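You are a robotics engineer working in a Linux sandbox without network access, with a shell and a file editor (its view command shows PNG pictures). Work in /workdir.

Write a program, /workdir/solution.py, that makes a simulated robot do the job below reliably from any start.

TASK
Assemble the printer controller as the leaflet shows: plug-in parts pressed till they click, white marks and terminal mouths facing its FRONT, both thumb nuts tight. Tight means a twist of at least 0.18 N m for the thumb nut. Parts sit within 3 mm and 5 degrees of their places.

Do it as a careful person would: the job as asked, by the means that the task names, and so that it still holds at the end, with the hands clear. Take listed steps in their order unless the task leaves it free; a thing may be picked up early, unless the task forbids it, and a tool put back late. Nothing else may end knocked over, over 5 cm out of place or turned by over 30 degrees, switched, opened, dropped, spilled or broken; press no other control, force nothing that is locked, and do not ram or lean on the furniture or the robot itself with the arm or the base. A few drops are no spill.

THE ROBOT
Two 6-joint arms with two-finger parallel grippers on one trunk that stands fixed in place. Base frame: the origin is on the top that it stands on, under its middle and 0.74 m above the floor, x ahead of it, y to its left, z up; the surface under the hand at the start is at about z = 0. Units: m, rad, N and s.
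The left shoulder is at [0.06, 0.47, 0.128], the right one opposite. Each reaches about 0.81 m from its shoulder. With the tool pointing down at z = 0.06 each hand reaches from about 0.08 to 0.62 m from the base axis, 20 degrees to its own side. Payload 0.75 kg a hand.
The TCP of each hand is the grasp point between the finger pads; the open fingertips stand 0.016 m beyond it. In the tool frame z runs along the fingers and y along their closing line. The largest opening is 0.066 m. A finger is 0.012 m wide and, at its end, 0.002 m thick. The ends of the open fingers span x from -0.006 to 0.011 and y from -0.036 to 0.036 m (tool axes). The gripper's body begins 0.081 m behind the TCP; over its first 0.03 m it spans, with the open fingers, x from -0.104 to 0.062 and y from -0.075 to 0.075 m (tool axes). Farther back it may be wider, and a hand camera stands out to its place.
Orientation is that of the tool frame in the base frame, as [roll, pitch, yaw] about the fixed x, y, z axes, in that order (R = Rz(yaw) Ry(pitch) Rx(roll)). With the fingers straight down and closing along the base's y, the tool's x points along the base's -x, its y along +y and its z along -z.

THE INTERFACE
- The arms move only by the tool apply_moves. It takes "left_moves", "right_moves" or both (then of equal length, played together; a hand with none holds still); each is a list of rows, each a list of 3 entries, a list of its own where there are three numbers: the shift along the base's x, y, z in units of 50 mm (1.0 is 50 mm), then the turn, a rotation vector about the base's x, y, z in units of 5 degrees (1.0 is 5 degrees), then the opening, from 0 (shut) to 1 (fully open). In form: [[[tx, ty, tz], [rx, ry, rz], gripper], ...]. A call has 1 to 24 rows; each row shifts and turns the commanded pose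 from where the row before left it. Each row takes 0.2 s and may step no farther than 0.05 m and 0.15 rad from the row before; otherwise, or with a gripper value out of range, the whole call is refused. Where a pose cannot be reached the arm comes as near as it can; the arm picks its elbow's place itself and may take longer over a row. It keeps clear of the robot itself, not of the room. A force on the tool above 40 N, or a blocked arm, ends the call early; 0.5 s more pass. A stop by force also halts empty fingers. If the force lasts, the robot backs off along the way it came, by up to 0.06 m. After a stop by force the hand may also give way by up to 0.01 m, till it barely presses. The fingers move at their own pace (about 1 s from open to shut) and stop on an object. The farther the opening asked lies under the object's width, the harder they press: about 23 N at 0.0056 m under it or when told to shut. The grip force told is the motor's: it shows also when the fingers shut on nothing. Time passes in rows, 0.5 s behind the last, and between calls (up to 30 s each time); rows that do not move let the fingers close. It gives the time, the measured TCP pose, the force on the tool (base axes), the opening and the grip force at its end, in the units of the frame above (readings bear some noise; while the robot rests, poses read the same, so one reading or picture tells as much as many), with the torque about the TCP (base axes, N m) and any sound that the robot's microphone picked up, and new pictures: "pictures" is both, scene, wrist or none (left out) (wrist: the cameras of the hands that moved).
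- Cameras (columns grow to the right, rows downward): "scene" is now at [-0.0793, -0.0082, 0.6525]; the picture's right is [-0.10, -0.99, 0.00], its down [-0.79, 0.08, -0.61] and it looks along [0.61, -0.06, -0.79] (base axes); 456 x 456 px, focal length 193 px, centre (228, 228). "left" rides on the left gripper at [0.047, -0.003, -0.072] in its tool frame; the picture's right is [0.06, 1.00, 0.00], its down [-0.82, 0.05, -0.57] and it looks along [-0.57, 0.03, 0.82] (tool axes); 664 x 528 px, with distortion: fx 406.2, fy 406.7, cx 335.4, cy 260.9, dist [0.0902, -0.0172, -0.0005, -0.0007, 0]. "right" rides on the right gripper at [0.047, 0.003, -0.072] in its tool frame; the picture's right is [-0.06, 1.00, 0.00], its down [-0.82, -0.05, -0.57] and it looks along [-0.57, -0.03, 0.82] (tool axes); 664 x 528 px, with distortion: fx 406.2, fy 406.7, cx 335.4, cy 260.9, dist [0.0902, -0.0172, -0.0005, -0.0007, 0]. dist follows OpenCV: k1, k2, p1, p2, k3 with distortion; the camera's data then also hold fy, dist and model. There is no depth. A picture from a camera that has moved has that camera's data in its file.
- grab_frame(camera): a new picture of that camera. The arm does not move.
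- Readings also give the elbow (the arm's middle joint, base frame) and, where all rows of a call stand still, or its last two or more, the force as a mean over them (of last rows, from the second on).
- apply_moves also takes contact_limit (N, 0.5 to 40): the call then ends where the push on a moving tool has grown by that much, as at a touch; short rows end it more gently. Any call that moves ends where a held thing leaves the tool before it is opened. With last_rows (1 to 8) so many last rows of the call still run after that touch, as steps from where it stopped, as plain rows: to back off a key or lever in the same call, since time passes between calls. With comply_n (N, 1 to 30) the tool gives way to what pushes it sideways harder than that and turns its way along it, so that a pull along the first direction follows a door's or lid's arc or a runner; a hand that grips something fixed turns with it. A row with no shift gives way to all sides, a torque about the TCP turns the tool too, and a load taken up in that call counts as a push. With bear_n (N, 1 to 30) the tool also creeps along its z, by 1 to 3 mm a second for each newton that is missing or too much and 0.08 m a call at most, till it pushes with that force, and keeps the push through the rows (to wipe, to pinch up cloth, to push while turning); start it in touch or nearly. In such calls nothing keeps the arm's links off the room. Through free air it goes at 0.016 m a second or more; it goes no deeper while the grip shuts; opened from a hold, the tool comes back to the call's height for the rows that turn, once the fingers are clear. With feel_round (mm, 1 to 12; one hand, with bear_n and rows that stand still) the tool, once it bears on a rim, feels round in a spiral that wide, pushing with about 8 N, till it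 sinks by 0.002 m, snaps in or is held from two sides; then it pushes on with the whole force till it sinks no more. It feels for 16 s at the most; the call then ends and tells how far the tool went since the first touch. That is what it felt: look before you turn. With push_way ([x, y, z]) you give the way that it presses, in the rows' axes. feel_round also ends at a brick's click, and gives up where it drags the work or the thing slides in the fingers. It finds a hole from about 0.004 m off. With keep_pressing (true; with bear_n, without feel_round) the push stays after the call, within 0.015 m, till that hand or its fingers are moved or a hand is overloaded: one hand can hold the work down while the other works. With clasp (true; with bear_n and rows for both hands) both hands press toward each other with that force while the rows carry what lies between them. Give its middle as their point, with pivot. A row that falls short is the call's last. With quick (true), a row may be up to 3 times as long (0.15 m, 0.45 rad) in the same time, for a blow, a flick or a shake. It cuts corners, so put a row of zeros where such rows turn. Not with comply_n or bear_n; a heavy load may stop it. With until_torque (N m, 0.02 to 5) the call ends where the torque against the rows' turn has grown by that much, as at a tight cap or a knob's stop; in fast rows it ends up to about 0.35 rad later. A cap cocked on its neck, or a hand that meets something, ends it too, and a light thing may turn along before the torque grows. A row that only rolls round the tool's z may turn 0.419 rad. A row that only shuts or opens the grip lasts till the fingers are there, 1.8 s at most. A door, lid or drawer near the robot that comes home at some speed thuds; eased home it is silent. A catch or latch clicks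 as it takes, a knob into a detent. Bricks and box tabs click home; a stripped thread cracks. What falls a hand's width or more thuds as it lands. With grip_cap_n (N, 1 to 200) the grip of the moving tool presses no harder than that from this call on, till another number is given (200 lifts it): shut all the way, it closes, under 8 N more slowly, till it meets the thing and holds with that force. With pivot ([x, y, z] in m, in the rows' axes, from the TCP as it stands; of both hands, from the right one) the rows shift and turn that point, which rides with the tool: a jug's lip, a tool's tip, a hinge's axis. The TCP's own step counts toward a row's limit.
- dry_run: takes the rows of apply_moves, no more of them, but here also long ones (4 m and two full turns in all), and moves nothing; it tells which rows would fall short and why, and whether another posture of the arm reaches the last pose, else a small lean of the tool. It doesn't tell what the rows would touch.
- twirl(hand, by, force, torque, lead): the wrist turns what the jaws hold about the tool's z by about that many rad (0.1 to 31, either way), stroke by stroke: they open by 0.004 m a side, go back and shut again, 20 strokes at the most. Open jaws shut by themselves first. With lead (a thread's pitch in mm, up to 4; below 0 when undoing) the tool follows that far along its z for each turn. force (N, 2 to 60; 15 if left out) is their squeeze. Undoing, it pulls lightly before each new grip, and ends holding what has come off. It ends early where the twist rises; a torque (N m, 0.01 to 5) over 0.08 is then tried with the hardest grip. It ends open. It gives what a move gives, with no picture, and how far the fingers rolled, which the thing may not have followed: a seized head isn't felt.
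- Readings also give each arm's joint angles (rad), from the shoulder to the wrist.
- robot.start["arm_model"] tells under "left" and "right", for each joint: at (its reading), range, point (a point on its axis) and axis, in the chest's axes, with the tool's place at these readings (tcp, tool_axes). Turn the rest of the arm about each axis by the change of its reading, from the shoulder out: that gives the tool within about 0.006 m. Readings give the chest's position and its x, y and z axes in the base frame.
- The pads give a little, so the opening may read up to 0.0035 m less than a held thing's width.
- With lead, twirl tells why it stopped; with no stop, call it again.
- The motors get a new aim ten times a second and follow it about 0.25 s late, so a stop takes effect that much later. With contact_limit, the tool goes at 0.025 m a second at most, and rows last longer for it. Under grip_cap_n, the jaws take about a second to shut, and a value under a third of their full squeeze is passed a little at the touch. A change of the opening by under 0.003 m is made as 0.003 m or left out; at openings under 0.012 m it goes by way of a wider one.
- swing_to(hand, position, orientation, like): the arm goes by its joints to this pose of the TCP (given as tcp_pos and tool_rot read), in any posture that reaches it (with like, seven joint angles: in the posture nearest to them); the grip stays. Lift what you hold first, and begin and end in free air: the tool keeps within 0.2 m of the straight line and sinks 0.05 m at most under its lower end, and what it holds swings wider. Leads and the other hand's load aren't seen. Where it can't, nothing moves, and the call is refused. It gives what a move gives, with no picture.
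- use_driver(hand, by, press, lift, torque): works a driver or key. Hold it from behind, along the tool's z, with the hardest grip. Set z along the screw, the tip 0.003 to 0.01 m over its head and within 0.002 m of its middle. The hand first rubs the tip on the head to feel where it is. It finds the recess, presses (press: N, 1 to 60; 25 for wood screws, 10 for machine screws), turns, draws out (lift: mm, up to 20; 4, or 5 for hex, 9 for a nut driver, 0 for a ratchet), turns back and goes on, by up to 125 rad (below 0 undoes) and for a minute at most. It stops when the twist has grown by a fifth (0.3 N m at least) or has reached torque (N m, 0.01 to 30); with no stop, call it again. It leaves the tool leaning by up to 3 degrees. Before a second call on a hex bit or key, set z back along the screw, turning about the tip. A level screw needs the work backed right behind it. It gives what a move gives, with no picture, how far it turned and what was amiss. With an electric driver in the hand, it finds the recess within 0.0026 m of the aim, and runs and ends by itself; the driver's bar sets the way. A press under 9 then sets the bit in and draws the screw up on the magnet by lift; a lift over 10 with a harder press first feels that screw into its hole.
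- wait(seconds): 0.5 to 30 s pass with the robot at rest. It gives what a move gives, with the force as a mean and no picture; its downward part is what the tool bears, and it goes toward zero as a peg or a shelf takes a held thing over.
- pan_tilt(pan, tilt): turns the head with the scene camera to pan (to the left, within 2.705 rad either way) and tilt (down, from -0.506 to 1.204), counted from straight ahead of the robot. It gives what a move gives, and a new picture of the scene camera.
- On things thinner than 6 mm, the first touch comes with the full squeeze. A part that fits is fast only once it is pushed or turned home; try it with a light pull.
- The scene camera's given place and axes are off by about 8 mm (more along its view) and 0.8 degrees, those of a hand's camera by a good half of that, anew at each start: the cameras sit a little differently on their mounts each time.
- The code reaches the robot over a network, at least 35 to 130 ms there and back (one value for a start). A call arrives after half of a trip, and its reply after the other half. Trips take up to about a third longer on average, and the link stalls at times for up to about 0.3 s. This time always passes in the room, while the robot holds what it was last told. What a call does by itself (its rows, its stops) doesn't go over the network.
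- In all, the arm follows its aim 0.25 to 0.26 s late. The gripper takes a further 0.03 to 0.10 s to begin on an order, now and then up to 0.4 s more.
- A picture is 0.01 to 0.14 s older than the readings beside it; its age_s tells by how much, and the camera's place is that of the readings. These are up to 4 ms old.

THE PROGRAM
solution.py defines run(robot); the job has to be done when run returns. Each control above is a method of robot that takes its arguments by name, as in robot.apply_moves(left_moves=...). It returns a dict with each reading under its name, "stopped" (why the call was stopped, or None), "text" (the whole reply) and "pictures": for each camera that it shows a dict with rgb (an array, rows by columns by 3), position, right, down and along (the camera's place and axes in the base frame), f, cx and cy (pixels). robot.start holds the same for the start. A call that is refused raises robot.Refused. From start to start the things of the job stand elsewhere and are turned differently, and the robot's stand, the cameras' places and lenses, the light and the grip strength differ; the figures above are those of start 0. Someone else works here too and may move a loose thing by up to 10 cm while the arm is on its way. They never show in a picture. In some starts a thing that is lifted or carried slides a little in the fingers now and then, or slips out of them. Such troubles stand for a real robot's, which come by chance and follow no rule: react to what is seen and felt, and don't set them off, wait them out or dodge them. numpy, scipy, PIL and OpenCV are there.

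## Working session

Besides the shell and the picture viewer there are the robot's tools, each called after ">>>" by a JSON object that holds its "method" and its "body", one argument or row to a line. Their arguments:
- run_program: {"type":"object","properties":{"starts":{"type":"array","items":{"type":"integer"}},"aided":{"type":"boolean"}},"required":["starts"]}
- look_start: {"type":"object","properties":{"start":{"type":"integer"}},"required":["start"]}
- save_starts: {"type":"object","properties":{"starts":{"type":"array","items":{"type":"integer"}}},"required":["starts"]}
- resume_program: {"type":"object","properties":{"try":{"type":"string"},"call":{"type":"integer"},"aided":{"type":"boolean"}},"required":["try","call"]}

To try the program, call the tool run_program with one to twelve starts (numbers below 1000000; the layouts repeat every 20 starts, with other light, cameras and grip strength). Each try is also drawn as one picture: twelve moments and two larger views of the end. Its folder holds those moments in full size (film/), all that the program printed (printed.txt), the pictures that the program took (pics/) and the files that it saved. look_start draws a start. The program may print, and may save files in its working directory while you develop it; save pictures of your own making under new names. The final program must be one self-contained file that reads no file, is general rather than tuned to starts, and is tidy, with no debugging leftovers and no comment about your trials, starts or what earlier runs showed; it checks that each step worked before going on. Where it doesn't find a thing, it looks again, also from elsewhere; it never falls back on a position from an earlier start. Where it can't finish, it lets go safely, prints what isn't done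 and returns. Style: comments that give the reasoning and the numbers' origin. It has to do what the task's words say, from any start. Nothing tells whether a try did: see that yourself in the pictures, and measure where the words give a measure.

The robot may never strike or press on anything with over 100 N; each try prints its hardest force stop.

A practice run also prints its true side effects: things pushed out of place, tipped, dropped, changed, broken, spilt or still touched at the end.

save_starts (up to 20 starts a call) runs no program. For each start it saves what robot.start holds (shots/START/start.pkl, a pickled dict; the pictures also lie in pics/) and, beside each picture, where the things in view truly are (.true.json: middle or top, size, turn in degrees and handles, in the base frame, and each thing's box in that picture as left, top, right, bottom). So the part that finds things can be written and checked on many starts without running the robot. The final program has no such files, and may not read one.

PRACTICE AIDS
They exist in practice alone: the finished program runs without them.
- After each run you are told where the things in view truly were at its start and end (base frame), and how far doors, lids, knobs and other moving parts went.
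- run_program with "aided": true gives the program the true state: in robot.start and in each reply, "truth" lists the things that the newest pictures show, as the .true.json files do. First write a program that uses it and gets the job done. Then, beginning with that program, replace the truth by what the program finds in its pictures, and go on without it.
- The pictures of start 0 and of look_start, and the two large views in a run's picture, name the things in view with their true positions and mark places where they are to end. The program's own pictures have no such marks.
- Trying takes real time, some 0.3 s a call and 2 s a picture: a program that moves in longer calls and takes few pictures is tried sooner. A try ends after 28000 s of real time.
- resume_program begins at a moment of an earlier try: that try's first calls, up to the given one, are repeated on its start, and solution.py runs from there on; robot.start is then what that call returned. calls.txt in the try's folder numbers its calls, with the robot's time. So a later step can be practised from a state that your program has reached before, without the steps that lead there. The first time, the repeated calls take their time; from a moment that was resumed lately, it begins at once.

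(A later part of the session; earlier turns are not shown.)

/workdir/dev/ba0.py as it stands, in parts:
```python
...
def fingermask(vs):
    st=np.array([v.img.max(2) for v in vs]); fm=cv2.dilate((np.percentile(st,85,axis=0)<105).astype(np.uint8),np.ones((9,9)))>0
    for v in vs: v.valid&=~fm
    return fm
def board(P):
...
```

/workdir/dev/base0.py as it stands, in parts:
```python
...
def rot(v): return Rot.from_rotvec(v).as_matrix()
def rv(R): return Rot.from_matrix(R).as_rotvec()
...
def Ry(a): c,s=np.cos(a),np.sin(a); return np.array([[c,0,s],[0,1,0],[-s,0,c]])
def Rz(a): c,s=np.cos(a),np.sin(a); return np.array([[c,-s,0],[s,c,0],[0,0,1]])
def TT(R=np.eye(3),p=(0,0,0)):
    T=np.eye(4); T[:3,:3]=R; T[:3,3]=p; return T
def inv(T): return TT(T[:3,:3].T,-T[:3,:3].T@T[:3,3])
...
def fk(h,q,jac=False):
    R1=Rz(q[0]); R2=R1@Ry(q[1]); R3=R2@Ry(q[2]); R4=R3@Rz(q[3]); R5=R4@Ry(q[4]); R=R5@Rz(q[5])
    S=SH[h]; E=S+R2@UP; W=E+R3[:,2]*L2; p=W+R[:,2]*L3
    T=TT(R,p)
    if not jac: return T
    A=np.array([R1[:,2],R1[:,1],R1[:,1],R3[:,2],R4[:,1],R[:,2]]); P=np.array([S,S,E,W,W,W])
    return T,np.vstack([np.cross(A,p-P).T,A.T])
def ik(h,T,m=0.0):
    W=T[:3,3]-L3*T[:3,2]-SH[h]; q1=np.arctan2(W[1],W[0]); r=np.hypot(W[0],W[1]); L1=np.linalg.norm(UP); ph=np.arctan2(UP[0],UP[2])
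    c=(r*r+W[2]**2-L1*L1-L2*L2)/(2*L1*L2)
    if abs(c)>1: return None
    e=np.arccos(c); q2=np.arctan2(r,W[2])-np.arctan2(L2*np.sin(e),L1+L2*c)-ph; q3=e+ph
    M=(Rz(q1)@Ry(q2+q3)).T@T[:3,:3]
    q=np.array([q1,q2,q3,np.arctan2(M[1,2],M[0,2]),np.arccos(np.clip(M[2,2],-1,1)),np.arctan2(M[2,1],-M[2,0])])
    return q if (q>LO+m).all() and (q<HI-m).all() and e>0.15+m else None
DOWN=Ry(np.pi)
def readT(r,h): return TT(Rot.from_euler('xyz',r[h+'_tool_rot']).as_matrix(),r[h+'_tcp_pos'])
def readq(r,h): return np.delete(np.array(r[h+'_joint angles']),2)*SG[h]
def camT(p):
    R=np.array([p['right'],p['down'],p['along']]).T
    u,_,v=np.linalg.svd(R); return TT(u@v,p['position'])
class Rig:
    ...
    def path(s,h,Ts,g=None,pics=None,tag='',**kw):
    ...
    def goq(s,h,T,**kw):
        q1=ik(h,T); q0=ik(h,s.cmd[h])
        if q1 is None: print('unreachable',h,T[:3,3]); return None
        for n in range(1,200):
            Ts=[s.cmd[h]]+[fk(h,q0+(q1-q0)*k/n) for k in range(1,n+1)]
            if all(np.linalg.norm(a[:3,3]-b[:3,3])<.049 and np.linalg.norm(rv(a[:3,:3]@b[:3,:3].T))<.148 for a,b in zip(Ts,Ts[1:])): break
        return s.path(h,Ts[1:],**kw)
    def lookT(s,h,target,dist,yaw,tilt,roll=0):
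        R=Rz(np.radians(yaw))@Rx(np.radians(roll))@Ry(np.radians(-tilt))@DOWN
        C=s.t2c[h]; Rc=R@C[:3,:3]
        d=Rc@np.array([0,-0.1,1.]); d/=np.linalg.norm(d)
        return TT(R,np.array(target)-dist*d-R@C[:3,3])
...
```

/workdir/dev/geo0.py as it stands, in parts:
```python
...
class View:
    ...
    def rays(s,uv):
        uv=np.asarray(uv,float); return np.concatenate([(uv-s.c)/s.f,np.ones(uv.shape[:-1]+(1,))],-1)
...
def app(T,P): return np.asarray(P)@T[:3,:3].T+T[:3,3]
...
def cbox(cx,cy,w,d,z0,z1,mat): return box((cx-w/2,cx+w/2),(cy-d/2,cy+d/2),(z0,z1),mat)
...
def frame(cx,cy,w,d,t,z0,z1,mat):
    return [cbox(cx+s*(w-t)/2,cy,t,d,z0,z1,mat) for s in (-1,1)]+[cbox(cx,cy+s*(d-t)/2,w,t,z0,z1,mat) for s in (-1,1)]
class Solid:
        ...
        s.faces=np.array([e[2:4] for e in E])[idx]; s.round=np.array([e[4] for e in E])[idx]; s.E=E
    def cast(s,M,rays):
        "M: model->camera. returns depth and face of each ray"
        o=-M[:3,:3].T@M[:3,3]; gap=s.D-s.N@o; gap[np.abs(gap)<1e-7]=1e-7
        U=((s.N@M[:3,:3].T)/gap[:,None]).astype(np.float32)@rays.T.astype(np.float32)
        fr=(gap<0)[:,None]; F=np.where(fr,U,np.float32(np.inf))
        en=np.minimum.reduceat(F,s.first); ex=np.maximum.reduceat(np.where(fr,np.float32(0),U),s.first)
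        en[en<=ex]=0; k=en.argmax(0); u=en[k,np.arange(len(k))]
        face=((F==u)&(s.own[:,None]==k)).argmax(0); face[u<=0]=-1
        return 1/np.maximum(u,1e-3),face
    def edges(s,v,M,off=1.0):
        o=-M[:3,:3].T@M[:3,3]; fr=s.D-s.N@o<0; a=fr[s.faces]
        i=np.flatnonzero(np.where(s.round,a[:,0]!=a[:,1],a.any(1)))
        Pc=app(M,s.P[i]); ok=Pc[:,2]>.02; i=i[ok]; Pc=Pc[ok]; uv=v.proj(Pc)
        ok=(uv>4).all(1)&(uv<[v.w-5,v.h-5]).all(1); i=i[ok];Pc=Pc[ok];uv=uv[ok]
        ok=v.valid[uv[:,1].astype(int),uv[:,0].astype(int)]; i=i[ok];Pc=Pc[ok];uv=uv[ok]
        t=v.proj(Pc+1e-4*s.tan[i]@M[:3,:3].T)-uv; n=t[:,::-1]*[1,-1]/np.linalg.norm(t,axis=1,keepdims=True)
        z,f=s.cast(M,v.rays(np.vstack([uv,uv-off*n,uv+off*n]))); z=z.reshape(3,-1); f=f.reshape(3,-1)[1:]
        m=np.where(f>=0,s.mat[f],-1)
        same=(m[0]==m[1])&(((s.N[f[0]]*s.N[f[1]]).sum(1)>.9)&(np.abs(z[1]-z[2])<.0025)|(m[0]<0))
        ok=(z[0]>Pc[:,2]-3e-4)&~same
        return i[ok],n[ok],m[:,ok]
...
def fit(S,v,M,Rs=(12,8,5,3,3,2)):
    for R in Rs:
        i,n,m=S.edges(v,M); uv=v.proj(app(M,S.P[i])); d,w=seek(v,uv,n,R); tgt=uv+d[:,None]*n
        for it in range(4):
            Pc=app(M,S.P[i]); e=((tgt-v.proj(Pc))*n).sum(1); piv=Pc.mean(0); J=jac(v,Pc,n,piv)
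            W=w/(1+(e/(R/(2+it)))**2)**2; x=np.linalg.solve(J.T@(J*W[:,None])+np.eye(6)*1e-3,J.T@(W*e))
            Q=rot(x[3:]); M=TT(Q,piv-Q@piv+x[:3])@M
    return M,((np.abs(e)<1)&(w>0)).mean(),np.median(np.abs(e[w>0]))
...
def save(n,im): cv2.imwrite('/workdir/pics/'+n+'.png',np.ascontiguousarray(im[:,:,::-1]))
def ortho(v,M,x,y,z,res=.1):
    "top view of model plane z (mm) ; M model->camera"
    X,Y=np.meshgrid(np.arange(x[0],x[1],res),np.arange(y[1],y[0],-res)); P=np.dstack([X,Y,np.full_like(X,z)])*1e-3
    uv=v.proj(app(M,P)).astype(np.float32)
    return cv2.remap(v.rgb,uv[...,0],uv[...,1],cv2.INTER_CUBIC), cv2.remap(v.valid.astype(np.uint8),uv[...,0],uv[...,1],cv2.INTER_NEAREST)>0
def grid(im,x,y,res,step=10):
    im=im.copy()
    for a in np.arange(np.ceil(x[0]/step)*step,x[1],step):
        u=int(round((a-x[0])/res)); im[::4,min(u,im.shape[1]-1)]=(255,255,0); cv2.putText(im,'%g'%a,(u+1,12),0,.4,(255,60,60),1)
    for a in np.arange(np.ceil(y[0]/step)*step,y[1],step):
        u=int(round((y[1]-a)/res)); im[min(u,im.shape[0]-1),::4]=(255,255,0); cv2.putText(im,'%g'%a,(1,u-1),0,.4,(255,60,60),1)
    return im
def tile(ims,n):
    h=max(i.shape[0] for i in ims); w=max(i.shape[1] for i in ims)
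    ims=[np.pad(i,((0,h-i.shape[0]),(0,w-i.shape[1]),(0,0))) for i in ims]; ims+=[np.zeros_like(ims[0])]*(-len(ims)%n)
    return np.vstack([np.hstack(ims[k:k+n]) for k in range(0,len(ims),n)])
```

View /workdir/pics/a.png

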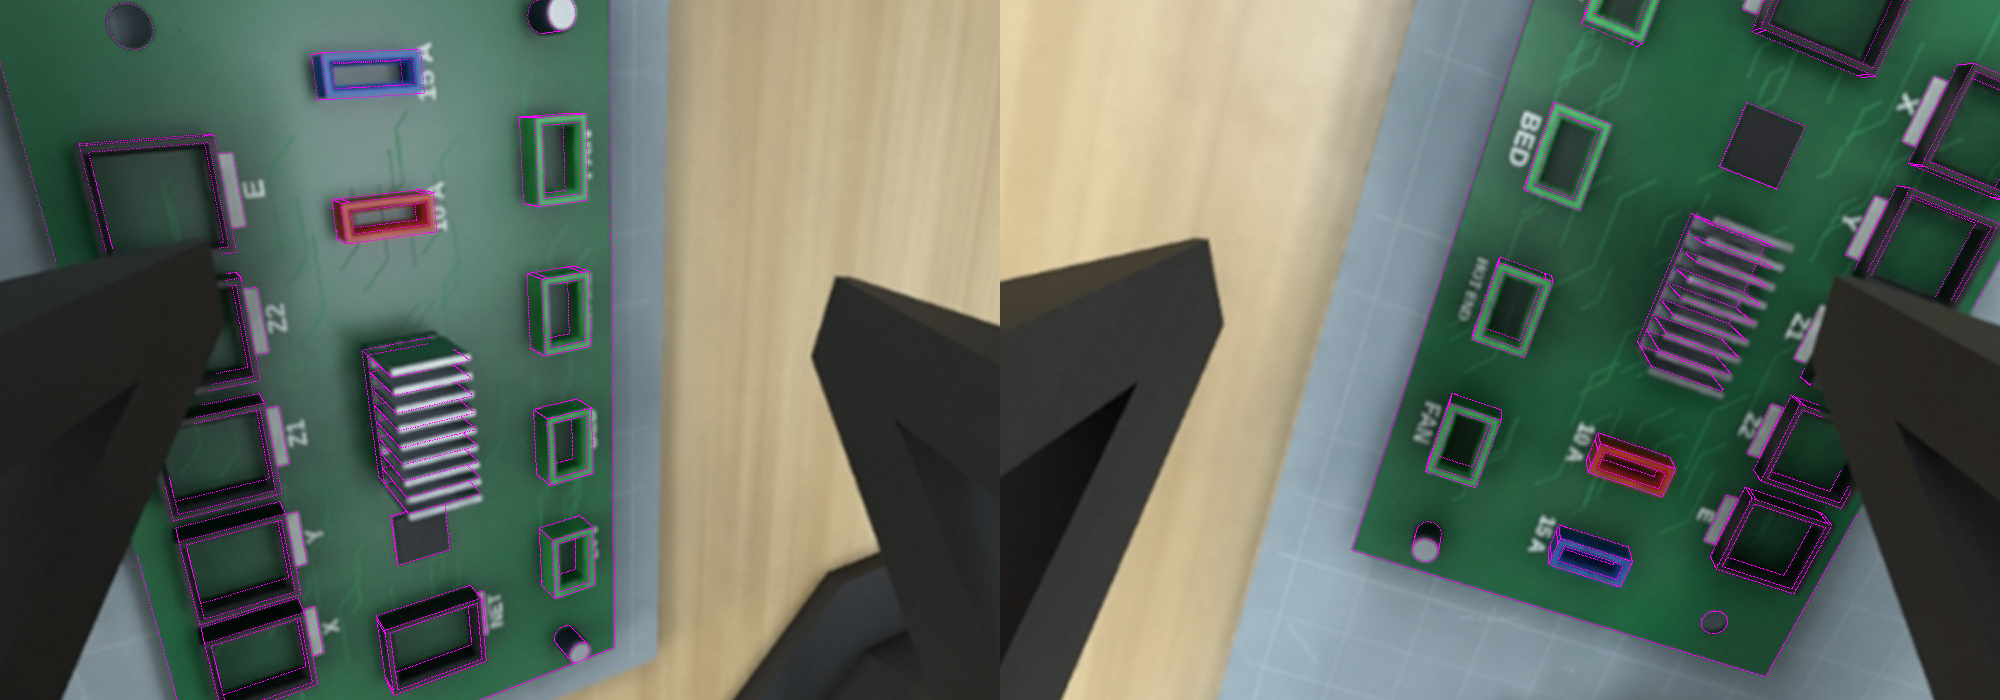

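```bash
cd /workdir/dev; cat > t3.py <<'EOF'
from ba0 import *
P=pickle.load(open('Pboard.pkl','rb'))
P.update(t=2,dp=27,tp=36,dy=42,ty=-44,ny=-2,fy=-2,nx=-66,f1=46,f2=74,hx=84,hy=40,kx=84,ky=-44,st=1.4,sp=4,sx=0,sy=-3,sd=18,sh=22)
S=Solid(board(P),2); S0=Solid([cbox(0,0,192,124,-2,0,1)],2)
B=TT(Rz(-np.pi/2),[.278,.25,.021])
res={}
for s in (1,16,5):
    log=pickle.load(open(f'/workdir/runs/005_start{s}/log.pkl','rb'))
    rs=[r for r in log[1:] if r['tag']=='board']
    vs=[View(r['pictures']['left']) for r in rs]; fingermask(vs)
    out=[]; E=np.eye(4)
    for v,r in zip(vs,rs):
        a=v.img; best=None
        g=((a[...,1]-(a[...,0]+a[...,2])/2)/(a.sum(2)+30)>.05).astype(np.uint8)
        cs,_=cv2.findContours(g,cv2.RETR_EXTERNAL,cv2.CHAIN_APPROX_SIMPLE); hull=cv2.convexHull(np.vstack([c for c in cs if cv2.contourArea(c)>1500]))
        m=np.zeros(a.shape,np.float32); cv2.fillConvexPoly(m,hull,(100,100,100)); m=cv2.GaussianBlur(m,(0,0),1)
        for k in range(4):
          try:
            M=inv(v.T@E)@B if k else inv(v.T)@B
            if k<2: v.img=m; M,_,_=fit(S0,v,M,(40,20,10)); v.img=a
            M,fr,me=fit(S,v,M,((8,8,14,25)[k],6,4,3,2,2))
            if best is None or fr>best[0]: best=(fr,M)
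            if fr>.8: break
          except Exception as e: v.img=a
        if best and best[0]>.72:
            T=B@inv(best[1]); E=inv(v.T)@T
            out.append(dict(read=readT(r,'left'),cam=v.T,true=T,q=readq(r,'left'),cmd=r['cmd'],F=np.r_[r['left_wrist_force'],r['left_ft_torque']],fr=best[0]))
    res[s]=out; print(s,len(out),np.round([o['fr'] for o in out],2))
pickle.dump(res,open('err.pkl','wb'))
EOF
time python3 t3.py; cat > t4.py <<'EOF'
from base0 import *
from scipy.optimize import least_squares
np.set_printoptions(precision=2,suppress=True,linewidth=200)
res=pickle.load(open('err.pkl','rb')); h='left'
def grav(q):
    T,J=fk(h,q,True); a=q[1]; b=q[1]+q[2]
    p=J[2]  # vertical lever of the TCP for each joint
    return p
for s,out in res.items():
    C=inv(out[0]['read'])@out[0]['cam']
    print(s,'cam const?',np.std([(inv(o['read'])@o['cam'])[:3,3] for o in out],0)*1e3, C[:3,3]*1e3, 'fk err',np.abs([(fk(h,o['q'])[:3,3]-o['read'][:3,3]) for o in out]).max(0)*1e3)
    def model(x,o,lev):
        q=ik(h,o['read']); dq=x[:6].copy()
        if lev>=2: dq+=x[18:24]*grav(q)
        if lev>=3: dq+=x[24:30]*np.sign(ik(h,o['cmd'])-q)
        if lev>=4: dq+=x[30:36]*np.sin(q)+x[36:42]*np.cos(q)
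        T=fk(h,q+dq)@C@TT(rot(x[9:12]),x[6:9])
        if lev>=1: T=TT(rot(x[15:18]),x[12:15])@T
        return T
    for lev in range(5):
        def f(x):
            r=[]
            for o in out:
                T=model(x,o,lev); D=inv(T)@o['true']; pv=np.array([0,0,.2]); r+=[(D[:3,:3]@pv+D[:3,3]-pv)*1e3,np.degrees(rv(D[:3,:3]))*3]
            return np.r_[np.concatenate(r),x*10]
        x=least_squares(f,np.zeros(42)).x; r=f(x)[:-42].reshape(-1,6)
        print(' lev',lev,'rms mm',r[:,:3].std(0),'deg',r[:,3:].std(0)/3)
        if lev in (0,2,3): print('     dq',np.degrees(x[:6]),'cam',x[6:9]*1e3,np.degrees(x[9:12]),'base',x[12:15]*1e3,np.degrees(x[15:18]),'\n     g',np.degrees(x[18:24]),'play',np.degrees(x[24:30]))
EOF
python3 t4.py
```

```text
1 12 [0.73 0.72 0.73 0.73 0.74 0.72 0.76 0.73 0.76 0.78 0.74 0.73]
16 29 [0.75 0.8  0.73 0.78 0.73 0.74 0.77 0.76 0.75 0.76 0.76 0.74 0.76 0.77
 0.77 0.74 0.74 0.74 0.78 0.82 0.83 0.79 0.77 0.74 0.8  0.76 0.77 0.76
 0.74]
5 19 [0.73 0.8  0.78 0.76 0.73 0.75 0.72 0.73 0.75 0.76 0.79 0.75 0.73 0.73
 0.75 0.73 0.73 0.73 0.74]
1 cam const? [0.51 0.72 0.28] [ 47.65  -3.51 -71.11] fk err [0.35 0.39 0.57]
 lev 0 rms mm [0.59 0.57 0.74] deg [0.17 0.24 0.18]
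     dq [ 2.   -0.53  0.79 -5.11 -0.46  0.48] cam [ 1.38 -0.45  6.13] [-0.05 -0.11  0.51] base [0. 0. 0.] [0. 0. 0.] 
     g [0. 0. 0. 0. 0. 0.] play [0. 0. 0. 0. 0. 0.]
 lev 1 rms mm [0.21 0.24 0.2 ] deg [0.09 0.08 0.09]
 lev 2 rms mm [0.19 0.2  0.17] deg [0.09 0.08 0.09]
     dq [ 0.8   0.26  0.02 -5.17 -0.1   0.21] cam [ 0.31 -0.69  8.25] [0.11 0.02 0.27] base [6.28 3.49 1.95] [-0.4  -0.48  0.64] 
     g [ 0.   -0.43  0.41 -1.02  0.43  0.  ] play [0. 0. 0. 0. 0. 0.]
 lev 3 rms mm [0.14 0.16 0.16] deg [0.08 0.08 0.08]
     dq [ 0.8   0.28 -0.16 -5.2  -0.06  0.21] cam [ 0.35 -0.71  8.2 ] [0.08 0.02 0.28] base [6.32 3.73 1.44] [-0.35 -0.47  0.64] 
     g [ 0.   -0.33 -0.22 -0.85  0.1  -0.  ] play [ 0.01  0.02 -0.03  0.01  0.03 -0.01]
 lev 4 rms mm [0.13 0.12 0.14] deg [0.08 0.06 0.05]
16 cam const? [0.81 0.63 0.28] [ 48.1   -2.59 -71.11] fk err [0.63 0.49 0.6 ]
 lev 0 rms mm [0.44 0.51 0.47] deg [0.21 0.23 0.14]
     dq [-1.06 -0.12  0.34  1.52 -1.24 -0.63] cam [-2.75  4.48 -1.24] [-0.1   0.4  -0.47] base [0. 0. 0.] [0. 0. 0.] 
     g [0. 0. 0. 0. 0. 0.] play [0. 0. 0. 0. 0. 0.]
 lev 1 rms mm [0.21 0.26 0.35] deg [0.17 0.19 0.1 ]
 lev 2 rms mm [0.18 0.23 0.34] deg [0.18 0.19 0.1 ]
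     dq [-0.35 -0.44  0.24  1.61 -1.05 -0.39] cam [-2.13  4.15 -0.74] [-0.16  0.31 -0.25] base [-5.43 -0.91 -1.65] [ 0.21  0.37 -0.2 ] 
     g [-0.   -0.12  0.75 -0.34 -0.49  0.  ] play [0. 0. 0. 0. 0. 0.]
 lev 3 rms mm [0.19 0.22 0.32] deg [0.17 0.19 0.1 ]
     dq [-0.34 -0.42  0.3   1.59 -1.06 -0.38] cam [-2.09  4.08 -0.68] [-0.17  0.29 -0.26] base [-5.29 -0.91 -1.48] [ 0.21  0.34 -0.2 ] 
     g [-0.   -0.12  0.93 -0.57 -0.56 -0.  ] play [ 0.03 -0.01  0.01  0.05  0.    0.04]
 lev 4 rms mm [0.21 0.2  0.28] deg [0.16 0.18 0.1 ]
5 cam const? [0.54 0.59 0.2 ] [ 46.93  -2.91 -71.71] fk err [0.6  0.49 0.66]
 lev 0 rms mm [0.85 1.   1.05] deg [0.42 0.47 0.39]
     dq [-1.69  0.13 -0.06  3.08 -0.88  0.03] cam [-2.57  1.83  5.28] [0.22 0.14 0.15] base [0. 0. 0.] [0. 0. 0.] 
     g [0. 0. 0. 0. 0. 0.] play [0. 0. 0. 0. 0. 0.]
 lev 1 rms mm [0.75 0.91 0.91] deg [0.35 0.33 0.29]
 lev 2 rms mm [0.72 0.92 0.86] deg [0.31 0.33 0.28]
     dq [-0.54 -0.06 -0.58  3.03 -0.26  0.44] cam [-1.47 -0.47  9.02] [ 0.17 -0.06  0.5 ] base [-7.43 -1.3  -0.79] [ 0.31  0.04 -0.35] 
     g [ 0.   -0.37  0.76 -5.7  -4.23  0.  ] play [0. 0. 0. 0. 0. 0.]
 lev 3 rms mm [0.68 0.74 0.96] deg [0.25 0.31 0.28]
     dq [-0.53  0.08 -0.4   2.96 -0.48  0.45] cam [-1.44 -0.32  8.91] [ 0.21 -0.06  0.51] base [-6.8  -1.4  -0.59] [ 0.27 -0.09 -0.35] 
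     g [-0.   -0.06  1.08 -6.15 -3.97 -0.  ] play [-0.   -0.07 -0.06  0.02 -0.23 -0.04]
 lev 4 rms mm [0.61 0.56 0.82] deg [0.23 0.33 0.23]
numpy/_core/fromnumeric.py:3860: RuntimeWarning: Mean of empty slice.
  return _methods._mean(a, axis=axis, dtype=dtype,
numpy/_core/_methods.py:144: RuntimeWarning: invalid value encountered in scalar divide
  ret = ret.dtype.type(ret / rcount)

real	2m29.126s
user	4m3.295s
sys	0m4.966s
```

```bash
cd /workdir/dev
python3 - <<'EOF'
import re
s=open('geo0.py').read()
a=s.index('    def cast(s,M,rays):'); b=s.index('    def edges(')
s=s[:a]+'''    def cast(s,M,rays):
        if not hasattr(s,'pad'):
            n=np.diff(np.r_[s.first,len(s.N)]); s.pad=s.first[:,None]+np.minimum(np.arange(n.max()),n[:,None]-1); s.v0=np.r_[0,np.cumsum(2*(n-2))[:-1]]
        o=-M[:3,:3].T@M[:3,3]; gap=s.D-s.N@o; gap[np.abs(gap)<1e-7]=1e-7
        A=((s.N@M[:3,:3].T)/gap[:,None]).astype(np.float32)
        V=app(M,s.verts); xy=(V[:,:2]/np.maximum(V[:,2:],1e-4)).astype(np.float32); lo=np.minimum.reduceat(xy,s.v0); hi=np.maximum.reduceat(xy,s.v0)
        x=rays[:,0].astype(np.float32); y=rays[:,1].astype(np.float32)
        k,r=np.nonzero((x>=lo[:,:1])&(x<=hi[:,:1])&(y>=lo[:,1:])&(y<=hi[:,1:]))
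        F=s.pad[k]; U=A[F,0]*x[r,None]+A[F,1]*y[r,None]+A[F,2]; fr=gap[F]<0
        En=np.where(fr,U,np.float32(np.inf)); j=En.argmin(1); a=np.arange(len(j)); en=En[a,j]
        hit=np.flatnonzero((en>np.where(fr,np.float32(0),U).max(1))&np.isfinite(en)); hit=hit[np.argsort(en[hit])]
        u=np.full(len(x),1e-3); face=np.full(len(x),-1); u[r[hit]]=en[hit]; face[r[hit]]=F[hit,j[hit]]
        return 1/u,face
'''+s[b:]
open('geo0.py','w').write(s)
EOF
cat > cal0.py <<'EOF'
from ba0 import *
from scipy.optimize import least_squares
SIG=np.r_[np.radians([1.5,.7,.7,4,1.5,1.5]),.004,.004,.006,np.radians([.4,.4,.4]),.006,.006,.003,np.radians([.4,.4,.5])]
def truetool(h,x,read):
    q=ik(h,read,-1); return TT(rot(x[15:18]),x[12:15])@fk(h,q+x[:6])
def truecam(h,x,read,C): return truetool(h,x,read)@C@TT(rot(x[9:12]),x[6:9])
def calib(h,data,C,x0=None):
    def f(z):
        r=[]
        for read,T in data:
            D=inv(truecam(h,z*SIG,read,C))@T; pv=np.array([0,0,.2]); r+=[(D[:3,:3]@pv+D[:3,3]-pv)/4e-4,rv(D[:3,:3])/.003]
        return np.r_[np.concatenate(r),z]
    z=least_squares(f,np.zeros(18) if x0 is None else x0/SIG,loss='soft_l1',f_scale=2).x
    return z*SIG,f(z)[:-18].reshape(-1,6)
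def nominalC(log,h):
    Cs=[inv(readT(r,h))@camT(r['pictures'][h]) for r in log if h in r.get('pictures',{})]
    return TT(Rot.from_matrix([c[:3,:3] for c in Cs]).mean().as_matrix(),np.mean([c[:3,3] for c in Cs],0))
def coarse(S,v,M,span=8,step=.7,top=4):
    i,n,m=S.edges(v,M); k=np.linspace(0,len(i)-1,min(len(i),300)).astype(int); i=i[k]; n=n[k]
    gx=cv2.Sobel(v.img,-1,1,0)/8; gy=cv2.Sobel(v.img,-1,0,1)/8; maps=[]
    for a in np.arange(8)*np.pi/8:
        G=np.linalg.norm(gx*np.cos(a)+gy*np.sin(a),axis=2); H=np.linalg.norm(-gx*np.sin(a)+gy*np.cos(a),axis=2)
        e=(G>9)&(G>2*H)&v.valid; d=cv2.distanceTransform((~e).astype(np.uint8),cv2.DIST_L2,3); maps.append(np.where(v.valid,np.exp(-d/5),.3))
    maps=np.array(maps,np.float32); b=np.round(np.arctan2(n[:,1],n[:,0])/np.pi*8).astype(int)%8
    g=np.radians(np.arange(-span,span+.01,step)); W=np.array(np.meshgrid(g,g,g[::2])).reshape(3,-1).T; R=rot(W).astype(np.float32)
    X=R@app(M,S.P[i]).T.astype(np.float32); u=(X[:,0]/X[:,2]*v.f[0]+v.c[0]).clip(0,v.w-1).astype(int); w=(X[:,1]/X[:,2]*v.f[1]+v.c[1]).clip(0,v.h-1).astype(int)
    sc=maps[b,w,u].mean(1); out=[]
    for _ in range(top):
        j=sc.argmax(); out.append(TT(rot(W[j]))@M); sc[np.linalg.norm(W-W[j],axis=1)<.04]=0
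    return out
def kit(P):
    p=[cbox(0,0,740,300,-9,0,1)]
    for k in range(5): p+=frame(P['dx']+k*P['dp'],P['dy'],P['dw'],P['dd'],P['t'],0,P['dh'],2)
    p+=frame(P['nx'],P['ny'],P['nw'],P['nd'],P['t'],0,P['dh'],2)
    for k in range(2): p+=frame(P['fx']+k*P['fp'],P['fy'],P['fw'],P['fd'],P['t'],0,P['fh'],2)
    for k in range(4): p+=frame(P['tx']+k*P['tp'],P['ty'],P['tw'],P['td'],P['t'],0,P['th'],2)
    return p
EOF
cat > t5.py <<'EOF'
from cal0 import *
import time
log=pickle.load(open('/workdir/runs/005_start1/log.pkl','rb')); h='right'
rs=[r for r in log[1:] if r['tag']=='kit']; vs=[View(r['pictures'][h]) for r in rs]; fingermask(vs); C=nominalC(log,h)
P=dict(dx=155,dp=46,dy=30,dw=22,dd=23,t=2,dh=10,nx=175,ny=-35,nw=21,nd=27,fx=245,fp=52,fy=-35,fw=8,fd=20,fh=10,tx=165,tp=48,ty=-98,tw=19,td=13,th=10)
K=TT(Rz(-np.pi/2),[.34,0,.009]); S=Solid(kit(P)[:21],2)
data=[];x=np.zeros(18)
for k,(v,r) in enumerate(zip(vs,rs)):
    t=time.time(); M=inv(truecam(h,x,readT(r,h),C))@K
    try:
        c=[fit(S,v,M,(10,6,4,3)) for M in (coarse(S,v,M) if len(data)<6 else [M])]
    except Exception as e: print(k,e); continue
    M,fr,me=max(c,key=lambda a:a[1]); print(k,round(fr,2),round(time.time()-t,2),end='; ')
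    if fr>.55: data.append((readT(r,h),K@inv(M))); x,res=calib(h,data,C,x)
print(np.round(np.degrees(x[:6]),2),np.round(x[6:9]*1e3,1),res.std(0))
Ms=[inv(truecam(h,x,readT(r,h),C))@K for r in rs]; pickle.dump(Ms,open('Msk1.pkl','wb'))
X=(-120,380);Y=(-160,160)
ims=[ortho(v,M,X,Y,0,.3) for v,M in zip(vs,Ms)]
A=np.array([np.where(k[...,None],i,np.nan) for i,k in ims],np.float16)
med=np.vstack([np.nanmedian(A[:,k:k+100].astype(np.float32),0) for k in range(0,A.shape[1],100)])
save('a',grid(np.nan_to_num(med).astype(np.uint8),X,Y,.3,20))
EOF
export OMP_NUM_THREADS=1 OPENBLAS_NUM_THREADS=1; time python3 -W ignore t5.py
```

```text
0 0.48 0.32; 1 0.6 0.31; 2 0.69 0.32; 3 0.59 0.29; 4 0.59 0.32; 5 0.68 0.27; 6 0.67 0.33; 7 0.68 0.02; 8 0.69 0.01; 9 0.69 0.02; 10 0.59 0.02; 11 0.73 0.01; 12 0.68 0.02; 13 0.68 0.03; 14 0.58 0.02; 15 0.58 0.02; 16 0.61 0.01; 17 0.64 0.02; 18 0.61 0.02; 19 0.62 0.02; 20 0.57 0.02; 21 0.66 0.02; 22 0.55 0.02; 23 0.64 0.02; 24 0.65 0.02; 25 0.72 0.02; 26 0.63 0.02; 27 0.6 0.01; 28 0.72 0.02; 29 0.65 0.02; [ 0.57 -0.41  0.14 -1.21 -1.49 -2.38] [ 2.9  1.1 -4.8] [1.40908742 1.7705736  2.27340912 1.64678788 1.94146855 1.55685004]
real	0m22.571s
user	0m18.068s
sys	0m3.217s
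```

View /workdir/pics/a.png

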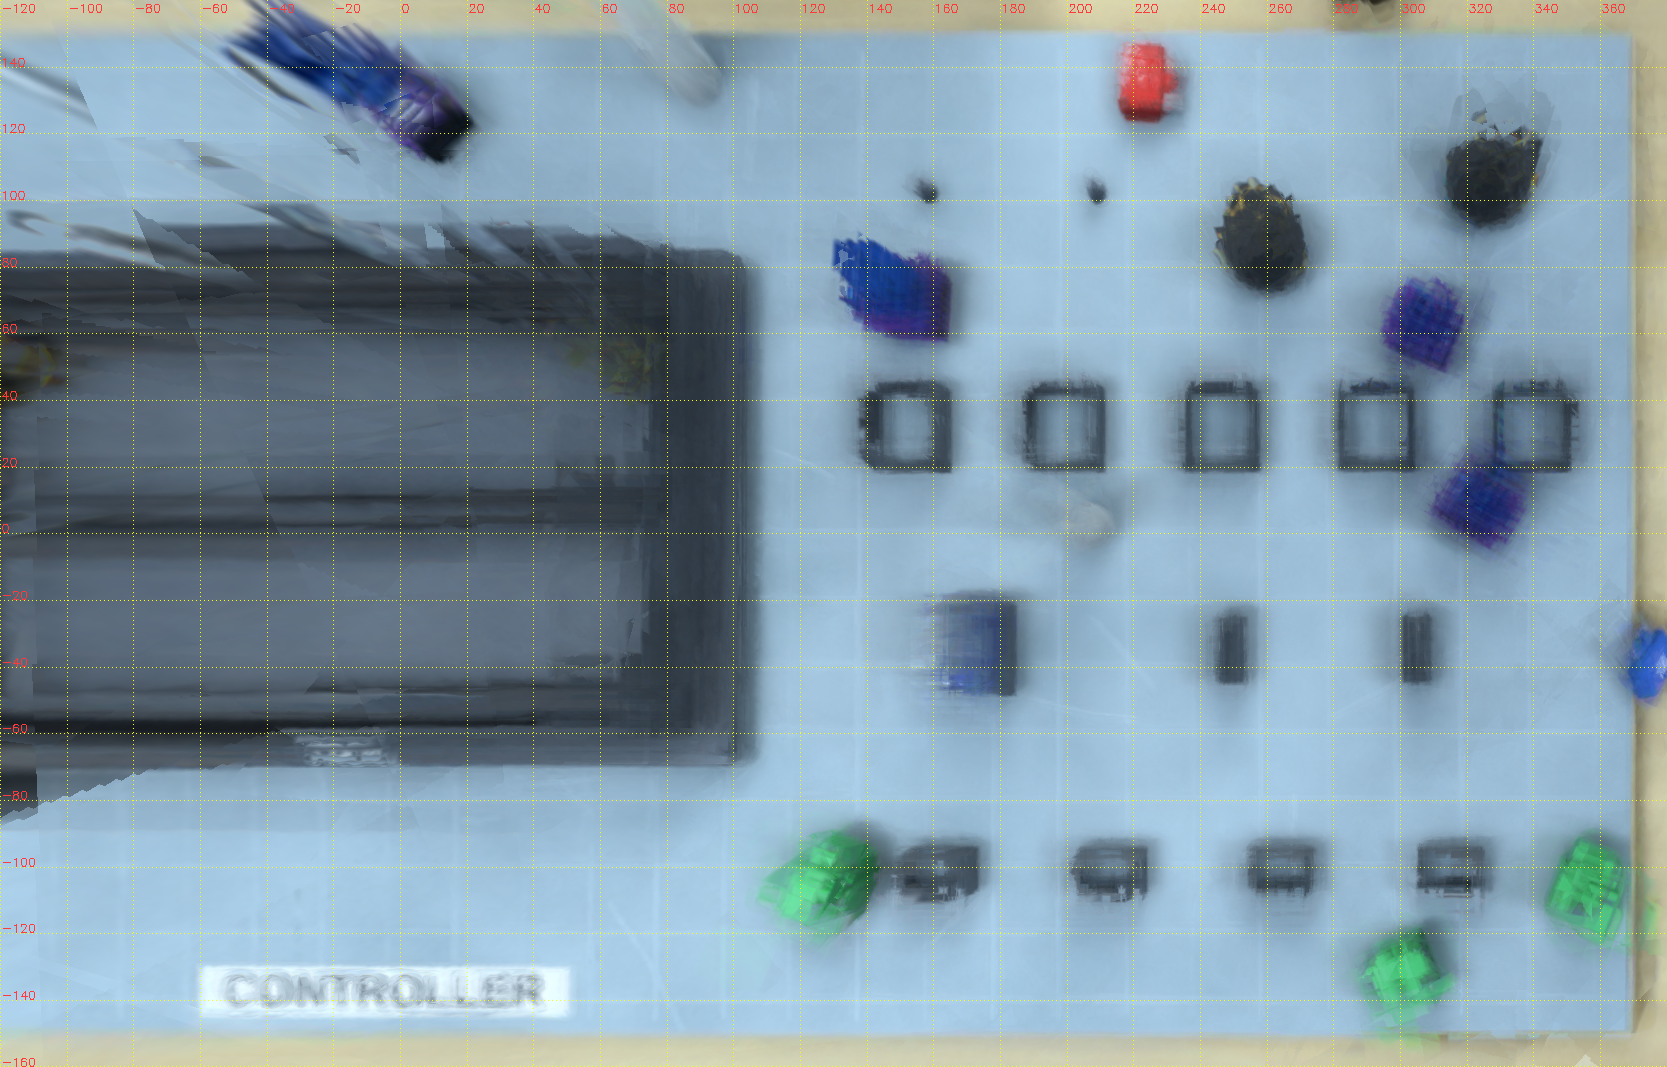

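```bash
cd /workdir/dev; cat > t6.py <<'EOF'
from cal0 import *
log=pickle.load(open('/workdir/runs/005_start1/log.pkl','rb')); h='right'
rs=[r for r in log[1:] if r['tag']=='kit']; vs=[View(r['pictures'][h]) for r in rs]; fingermask(vs); C=nominalC(log,h)
P=dict(dx=155,dp=46,dy=30,dw=22,dd=23,t=2,dh=10,nx=175,ny=-35,nw=21,nd=27,fx=250,fp=55,fy=-35,fw=8,fd=20,fh=10,tx=165,tp=50,ty=-100,tw=19,td=13,th=10)
K=TT(Rz(-np.pi/2),[.34,0,.009]); Ms=pickle.load(open('Msk1.pkl','rb'))
obs=[[v,M] for v,M in zip(vs,Ms)]
P=ba(kit,P,[k for k in P if k not in('dx','dp','dy')],obs,(6,5,4,3,3,2,2))
x,res=calib(h,[(readT(r,h),K@inv(o[1])) for r,o in zip(rs,obs)],C)
print(np.round(np.degrees(x[:6]),2),np.round(x[6:9]*1e3,1),np.round(x[12:15]*1e3,1),np.round(np.median(np.abs(res),0)*1.48,2))
pickle.dump(P,open('Pkit.pkl','wb')); pickle.dump(x,open('xr1.pkl','wb'))
EOF
export OMP_NUM_THREADS=1 OPENBLAS_NUM_THREADS=1; time python3 -W ignore t6.py
cat > ../solution.py <<'EOF'
import sys; sys.path.insert(0,'/workdir/dev')
from base0 import *
def run(robot):
    g=Rig(robot); rng=np.random.default_rng(2)
    def around(h,c,n,d0,d1,tag,zmin=.06,tl=(-40,30)):
        poses=[]; k=0
        while len(poses)<n and k<5000:
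            k+=1
            T=g.lookT(h,c,rng.uniform(d0,d1),rng.uniform(-180,180),rng.uniform(*tl),rng.uniform(-25,25))
            q=ik(h,T,.05)
            corners=np.array([[x,y,z,1] for x in(-.104,.062) for y in(-.075,.075) for z in(-.081,-.14)]+[[0,y,.016,1] for y in(-.04,.04)])@T.T
            if q is not None and corners[:,2].min()>zmin and (corners[:,0]-.35*corners[:,2]).max()<.52 and np.hypot(corners[:,0],corners[:,1]).min()>.1 and all(abs(q[5]-p[0])>3/n for p in poses): poses.append((q[5],T))
        poses.sort(key=lambda a:a[0]*(1 if ik(h,g.cmd[h],-1)[5]<0 else -1))
        for _,T in poses: g.goq(h,T,pics='wrist',tag=tag)
        T=g.cmd[h].copy(); T[2,3]+=.04; g.goq(h,T)
    g.goq('right',TT(DOWN,[.3,-.25,.15]),pics='wrist',tag='kit')
    for tag,c in (('driver',[.347,-.322,.02]),('net',[.305,-.175,.02]),('fuse',[.471,-.227,.012]),('nut',[.421,-.261,.017]),('term',[.211,-.3,.016]),('driver2',[.514,-.291,.013]),('pillar',[.341,-.208,.03])):
        around('right',c,8,.125,.15,tag,.055,(-35,35))
    around('right',[.345,-.04,.03],10,.18,.28,'chassis',.095)
    for op in (1,.6,.3,.12,0):
        g.goq('right',TT(Ry(.3)@DOWN,[.2,-.25,.12]),g=op); g.path('right',[g.cmd['right']]*4,pics='wrist',tag='fingers')
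    g.goq('right',TT(DOWN,[.3,-.35,.2]),g=1)
    around('left',[.425,.25,.03],10,.17,.25,'bridge',.07)
    around('left',[.345,.04,.03],10,.18,.28,'chassis',.095)
    around('left',[.278,.25,.03],10,.14,.2,'board',.07)
    g.goq('left',TT(DOWN,[.3,.3,.2]))
    # the right gripper, seen by the left camera
    g.goq('right',TT(DOWN,[.28,-.12,.15]))
    T=g.lookT('left',[.28,-.12,.24],.36,-90,50); g.goq('left',T)
    for yaw in (0,45,90,135,180-20,-45,-90):
        g.goq('right',TT(Rz(np.radians(yaw))@DOWN,[.28,-.12,.15])); g.path('left',[g.cmd['left']],pics='wrist',tag='gripper')
    g.save()
EOF
```

```text
{'dw': 23.24, 'dd': 25.29, 't': 2.35, 'dh': 9.13, 'nx': 174.65, 'ny': -35.21, 'nw': 22.19, 'nd': 28.35, 'fx': 249.96, 'fp': 55.2, 'fy': -35.24, 'fw': 9.21, 'fd': 21.33, 'fh': 9.06, 'tx': 164.6, 'tp': 50.19, 'ty': -100.52, 'tw': 20.32, 'td': 14.31, 'th': 9.06}
inl [0.8  0.77 0.87 0.85 0.68 0.89 0.82 0.83 0.87 0.84 0.78 0.88 0.9  0.9
 0.83 0.86 0.81 0.86 0.82 0.81 0.79 0.84 0.84 0.78 0.85 0.79 0.86 0.85
 0.86 0.76]
[ 0.51 -0.42  0.32 -1.23 -1.47 -2.4 ] [ 2.8  1.  -6.4] [-3.3  0.5 -0.6] [0.52 0.75 0.6  0.87 0.81 0.53]
real	0m7.337s
user	0m6.759s
sys	0m0.398s
```

>>> {"method": "run_program", "body": {
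  "starts": [1]
}}

```text
start 1: the program ran to its end; ended at 246 s after 135 calls; force stops 0; side effects: none; picture: runs/006_start1/film.png
truly, at the start (base frame, m): controller chassis middle [0.345, 0.0, 0.042], turned -90.0 degrees; main board middle [0.278, 0.25, 0.031], turned -90.0 degrees; bridge pillar middle [0.341, -0.208, 0.026], turned -90.0 degrees; fan bridge middle [0.425, 0.25, 0.027], turned -90.0 degrees; motor driver middle [0.461, -0.013, 0.02], turned -44.0 degrees; motor driver middle [0.406, -0.158, 0.02], turned 87.0 degrees; motor driver middle [0.398, -0.308, 0.02], turned -23.0 degrees; motor driver middle [0.347, -0.322, 0.02], turned 150.0 degrees; motor driver middle [0.514, -0.291, 0.013], turned 118.0 degrees; network module middle [0.305, -0.175, 0.021], turned -90.0 degrees; flat fuse middle [0.471, -0.227, 0.012], turned -94.0 degrees; flat fuse middle [0.303, -0.373, 0.01], turned -90.0 degrees; terminal block middle [0.211, -0.3, 0.016], turned 21.0 degrees; terminal block middle [0.05, -0.299, 0.007], turned 94.0 degrees; terminal block middle [0.238, -0.355, 0.016], turned -111.0 degrees; thumb nut middle [0.421, -0.261, 0.017], turned -180.0 degrees
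truly, at the end (base frame, m): controller chassis middle [0.345, 0.0, 0.042], turned -90.0 degrees; main board middle [0.278, 0.25, 0.031], turned -90.0 degrees; bridge pillar middle [0.341, -0.208, 0.026], turned -90.0 degrees; fan bridge middle [0.425, 0.25, 0.027], turned -90.0 degrees; motor driver middle [0.461, -0.013, 0.02], turned -44.0 degrees; motor driver middle [0.406, -0.158, 0.02], turned 87.0 degrees; motor driver middle [0.398, -0.308, 0.02], turned -23.0 degrees; motor driver middle [0.347, -0.322, 0.02], turned 150.0 degrees; motor driver middle [0.514, -0.291, 0.013], turned 118.0 degrees; network module middle [0.305, -0.175, 0.021], turned -90.0 degrees; flat fuse middle [0.471, -0.227, 0.012], turned -94.0 degrees; flat fuse middle [0.303, -0.373, 0.01], turned -90.0 degrees; terminal block middle [0.241, -0.137, 0.016], turned -111.0 degrees; terminal block middle [0.211, -0.3, 0.016], turned 21.0 degrees; terminal block middle [0.05, -0.299, 0.007], turned 94.0 degrees; terminal block middle [0.238, -0.355, 0.016], turned -111.0 degrees
```

```bash
cd /workdir/dev; cat > t7.py <<'EOF'
from cal0 import *
log=pickle.load(open('/workdir/runs/006_start1/log.pkl','rb'))
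x=pickle.load(open('xr1.pkl','rb')); C=nominalC(log,'right')
def crops(tag,c,r=.022,n=8,size=240):
    out=[]
    for rr in log[1:]:
        if rr['tag']==tag:
            v=View(rr['pictures']['right'],truecam('right',x,readT(rr,'right'),C)); u=v.px(c); w=r*406/np.linalg.norm(v.T[:3,3]-c)
            k=size/2/w; out.append(cv2.warpAffine(v.rgb,np.array([[-k,0,size/2+k*u[0]],[0,-k,size/2+k*u[1]]]),(size,size),flags=cv2.INTER_CUBIC))
    return (out+[np.zeros((size,size,3),np.uint8)]*n)[:n]
ims=[]
for tag,c in (('driver',[.347,-.322,.02]),('driver2',[.514,-.291,.013]),('net',[.305,-.175,.02]),('fuse',[.471,-.227,.012]),('nut',[.421,-.261,.017]),('term',[.211,-.3,.016])): ims+=crops(tag,np.array(c))
save('a',tile(ims,8))
save('b',tile([r['pictures']['left']['rgb'][::-1,::-1] for r in log[1:] if r['tag']=='gripper'][:6],3))
EOF
export OMP_NUM_THREADS=1 OPENBLAS_NUM_THREADS=1; time python3 -W ignore t7.py
```

```text
real	0m1.630s
user	0m1.235s
sys	0m0.303s
```

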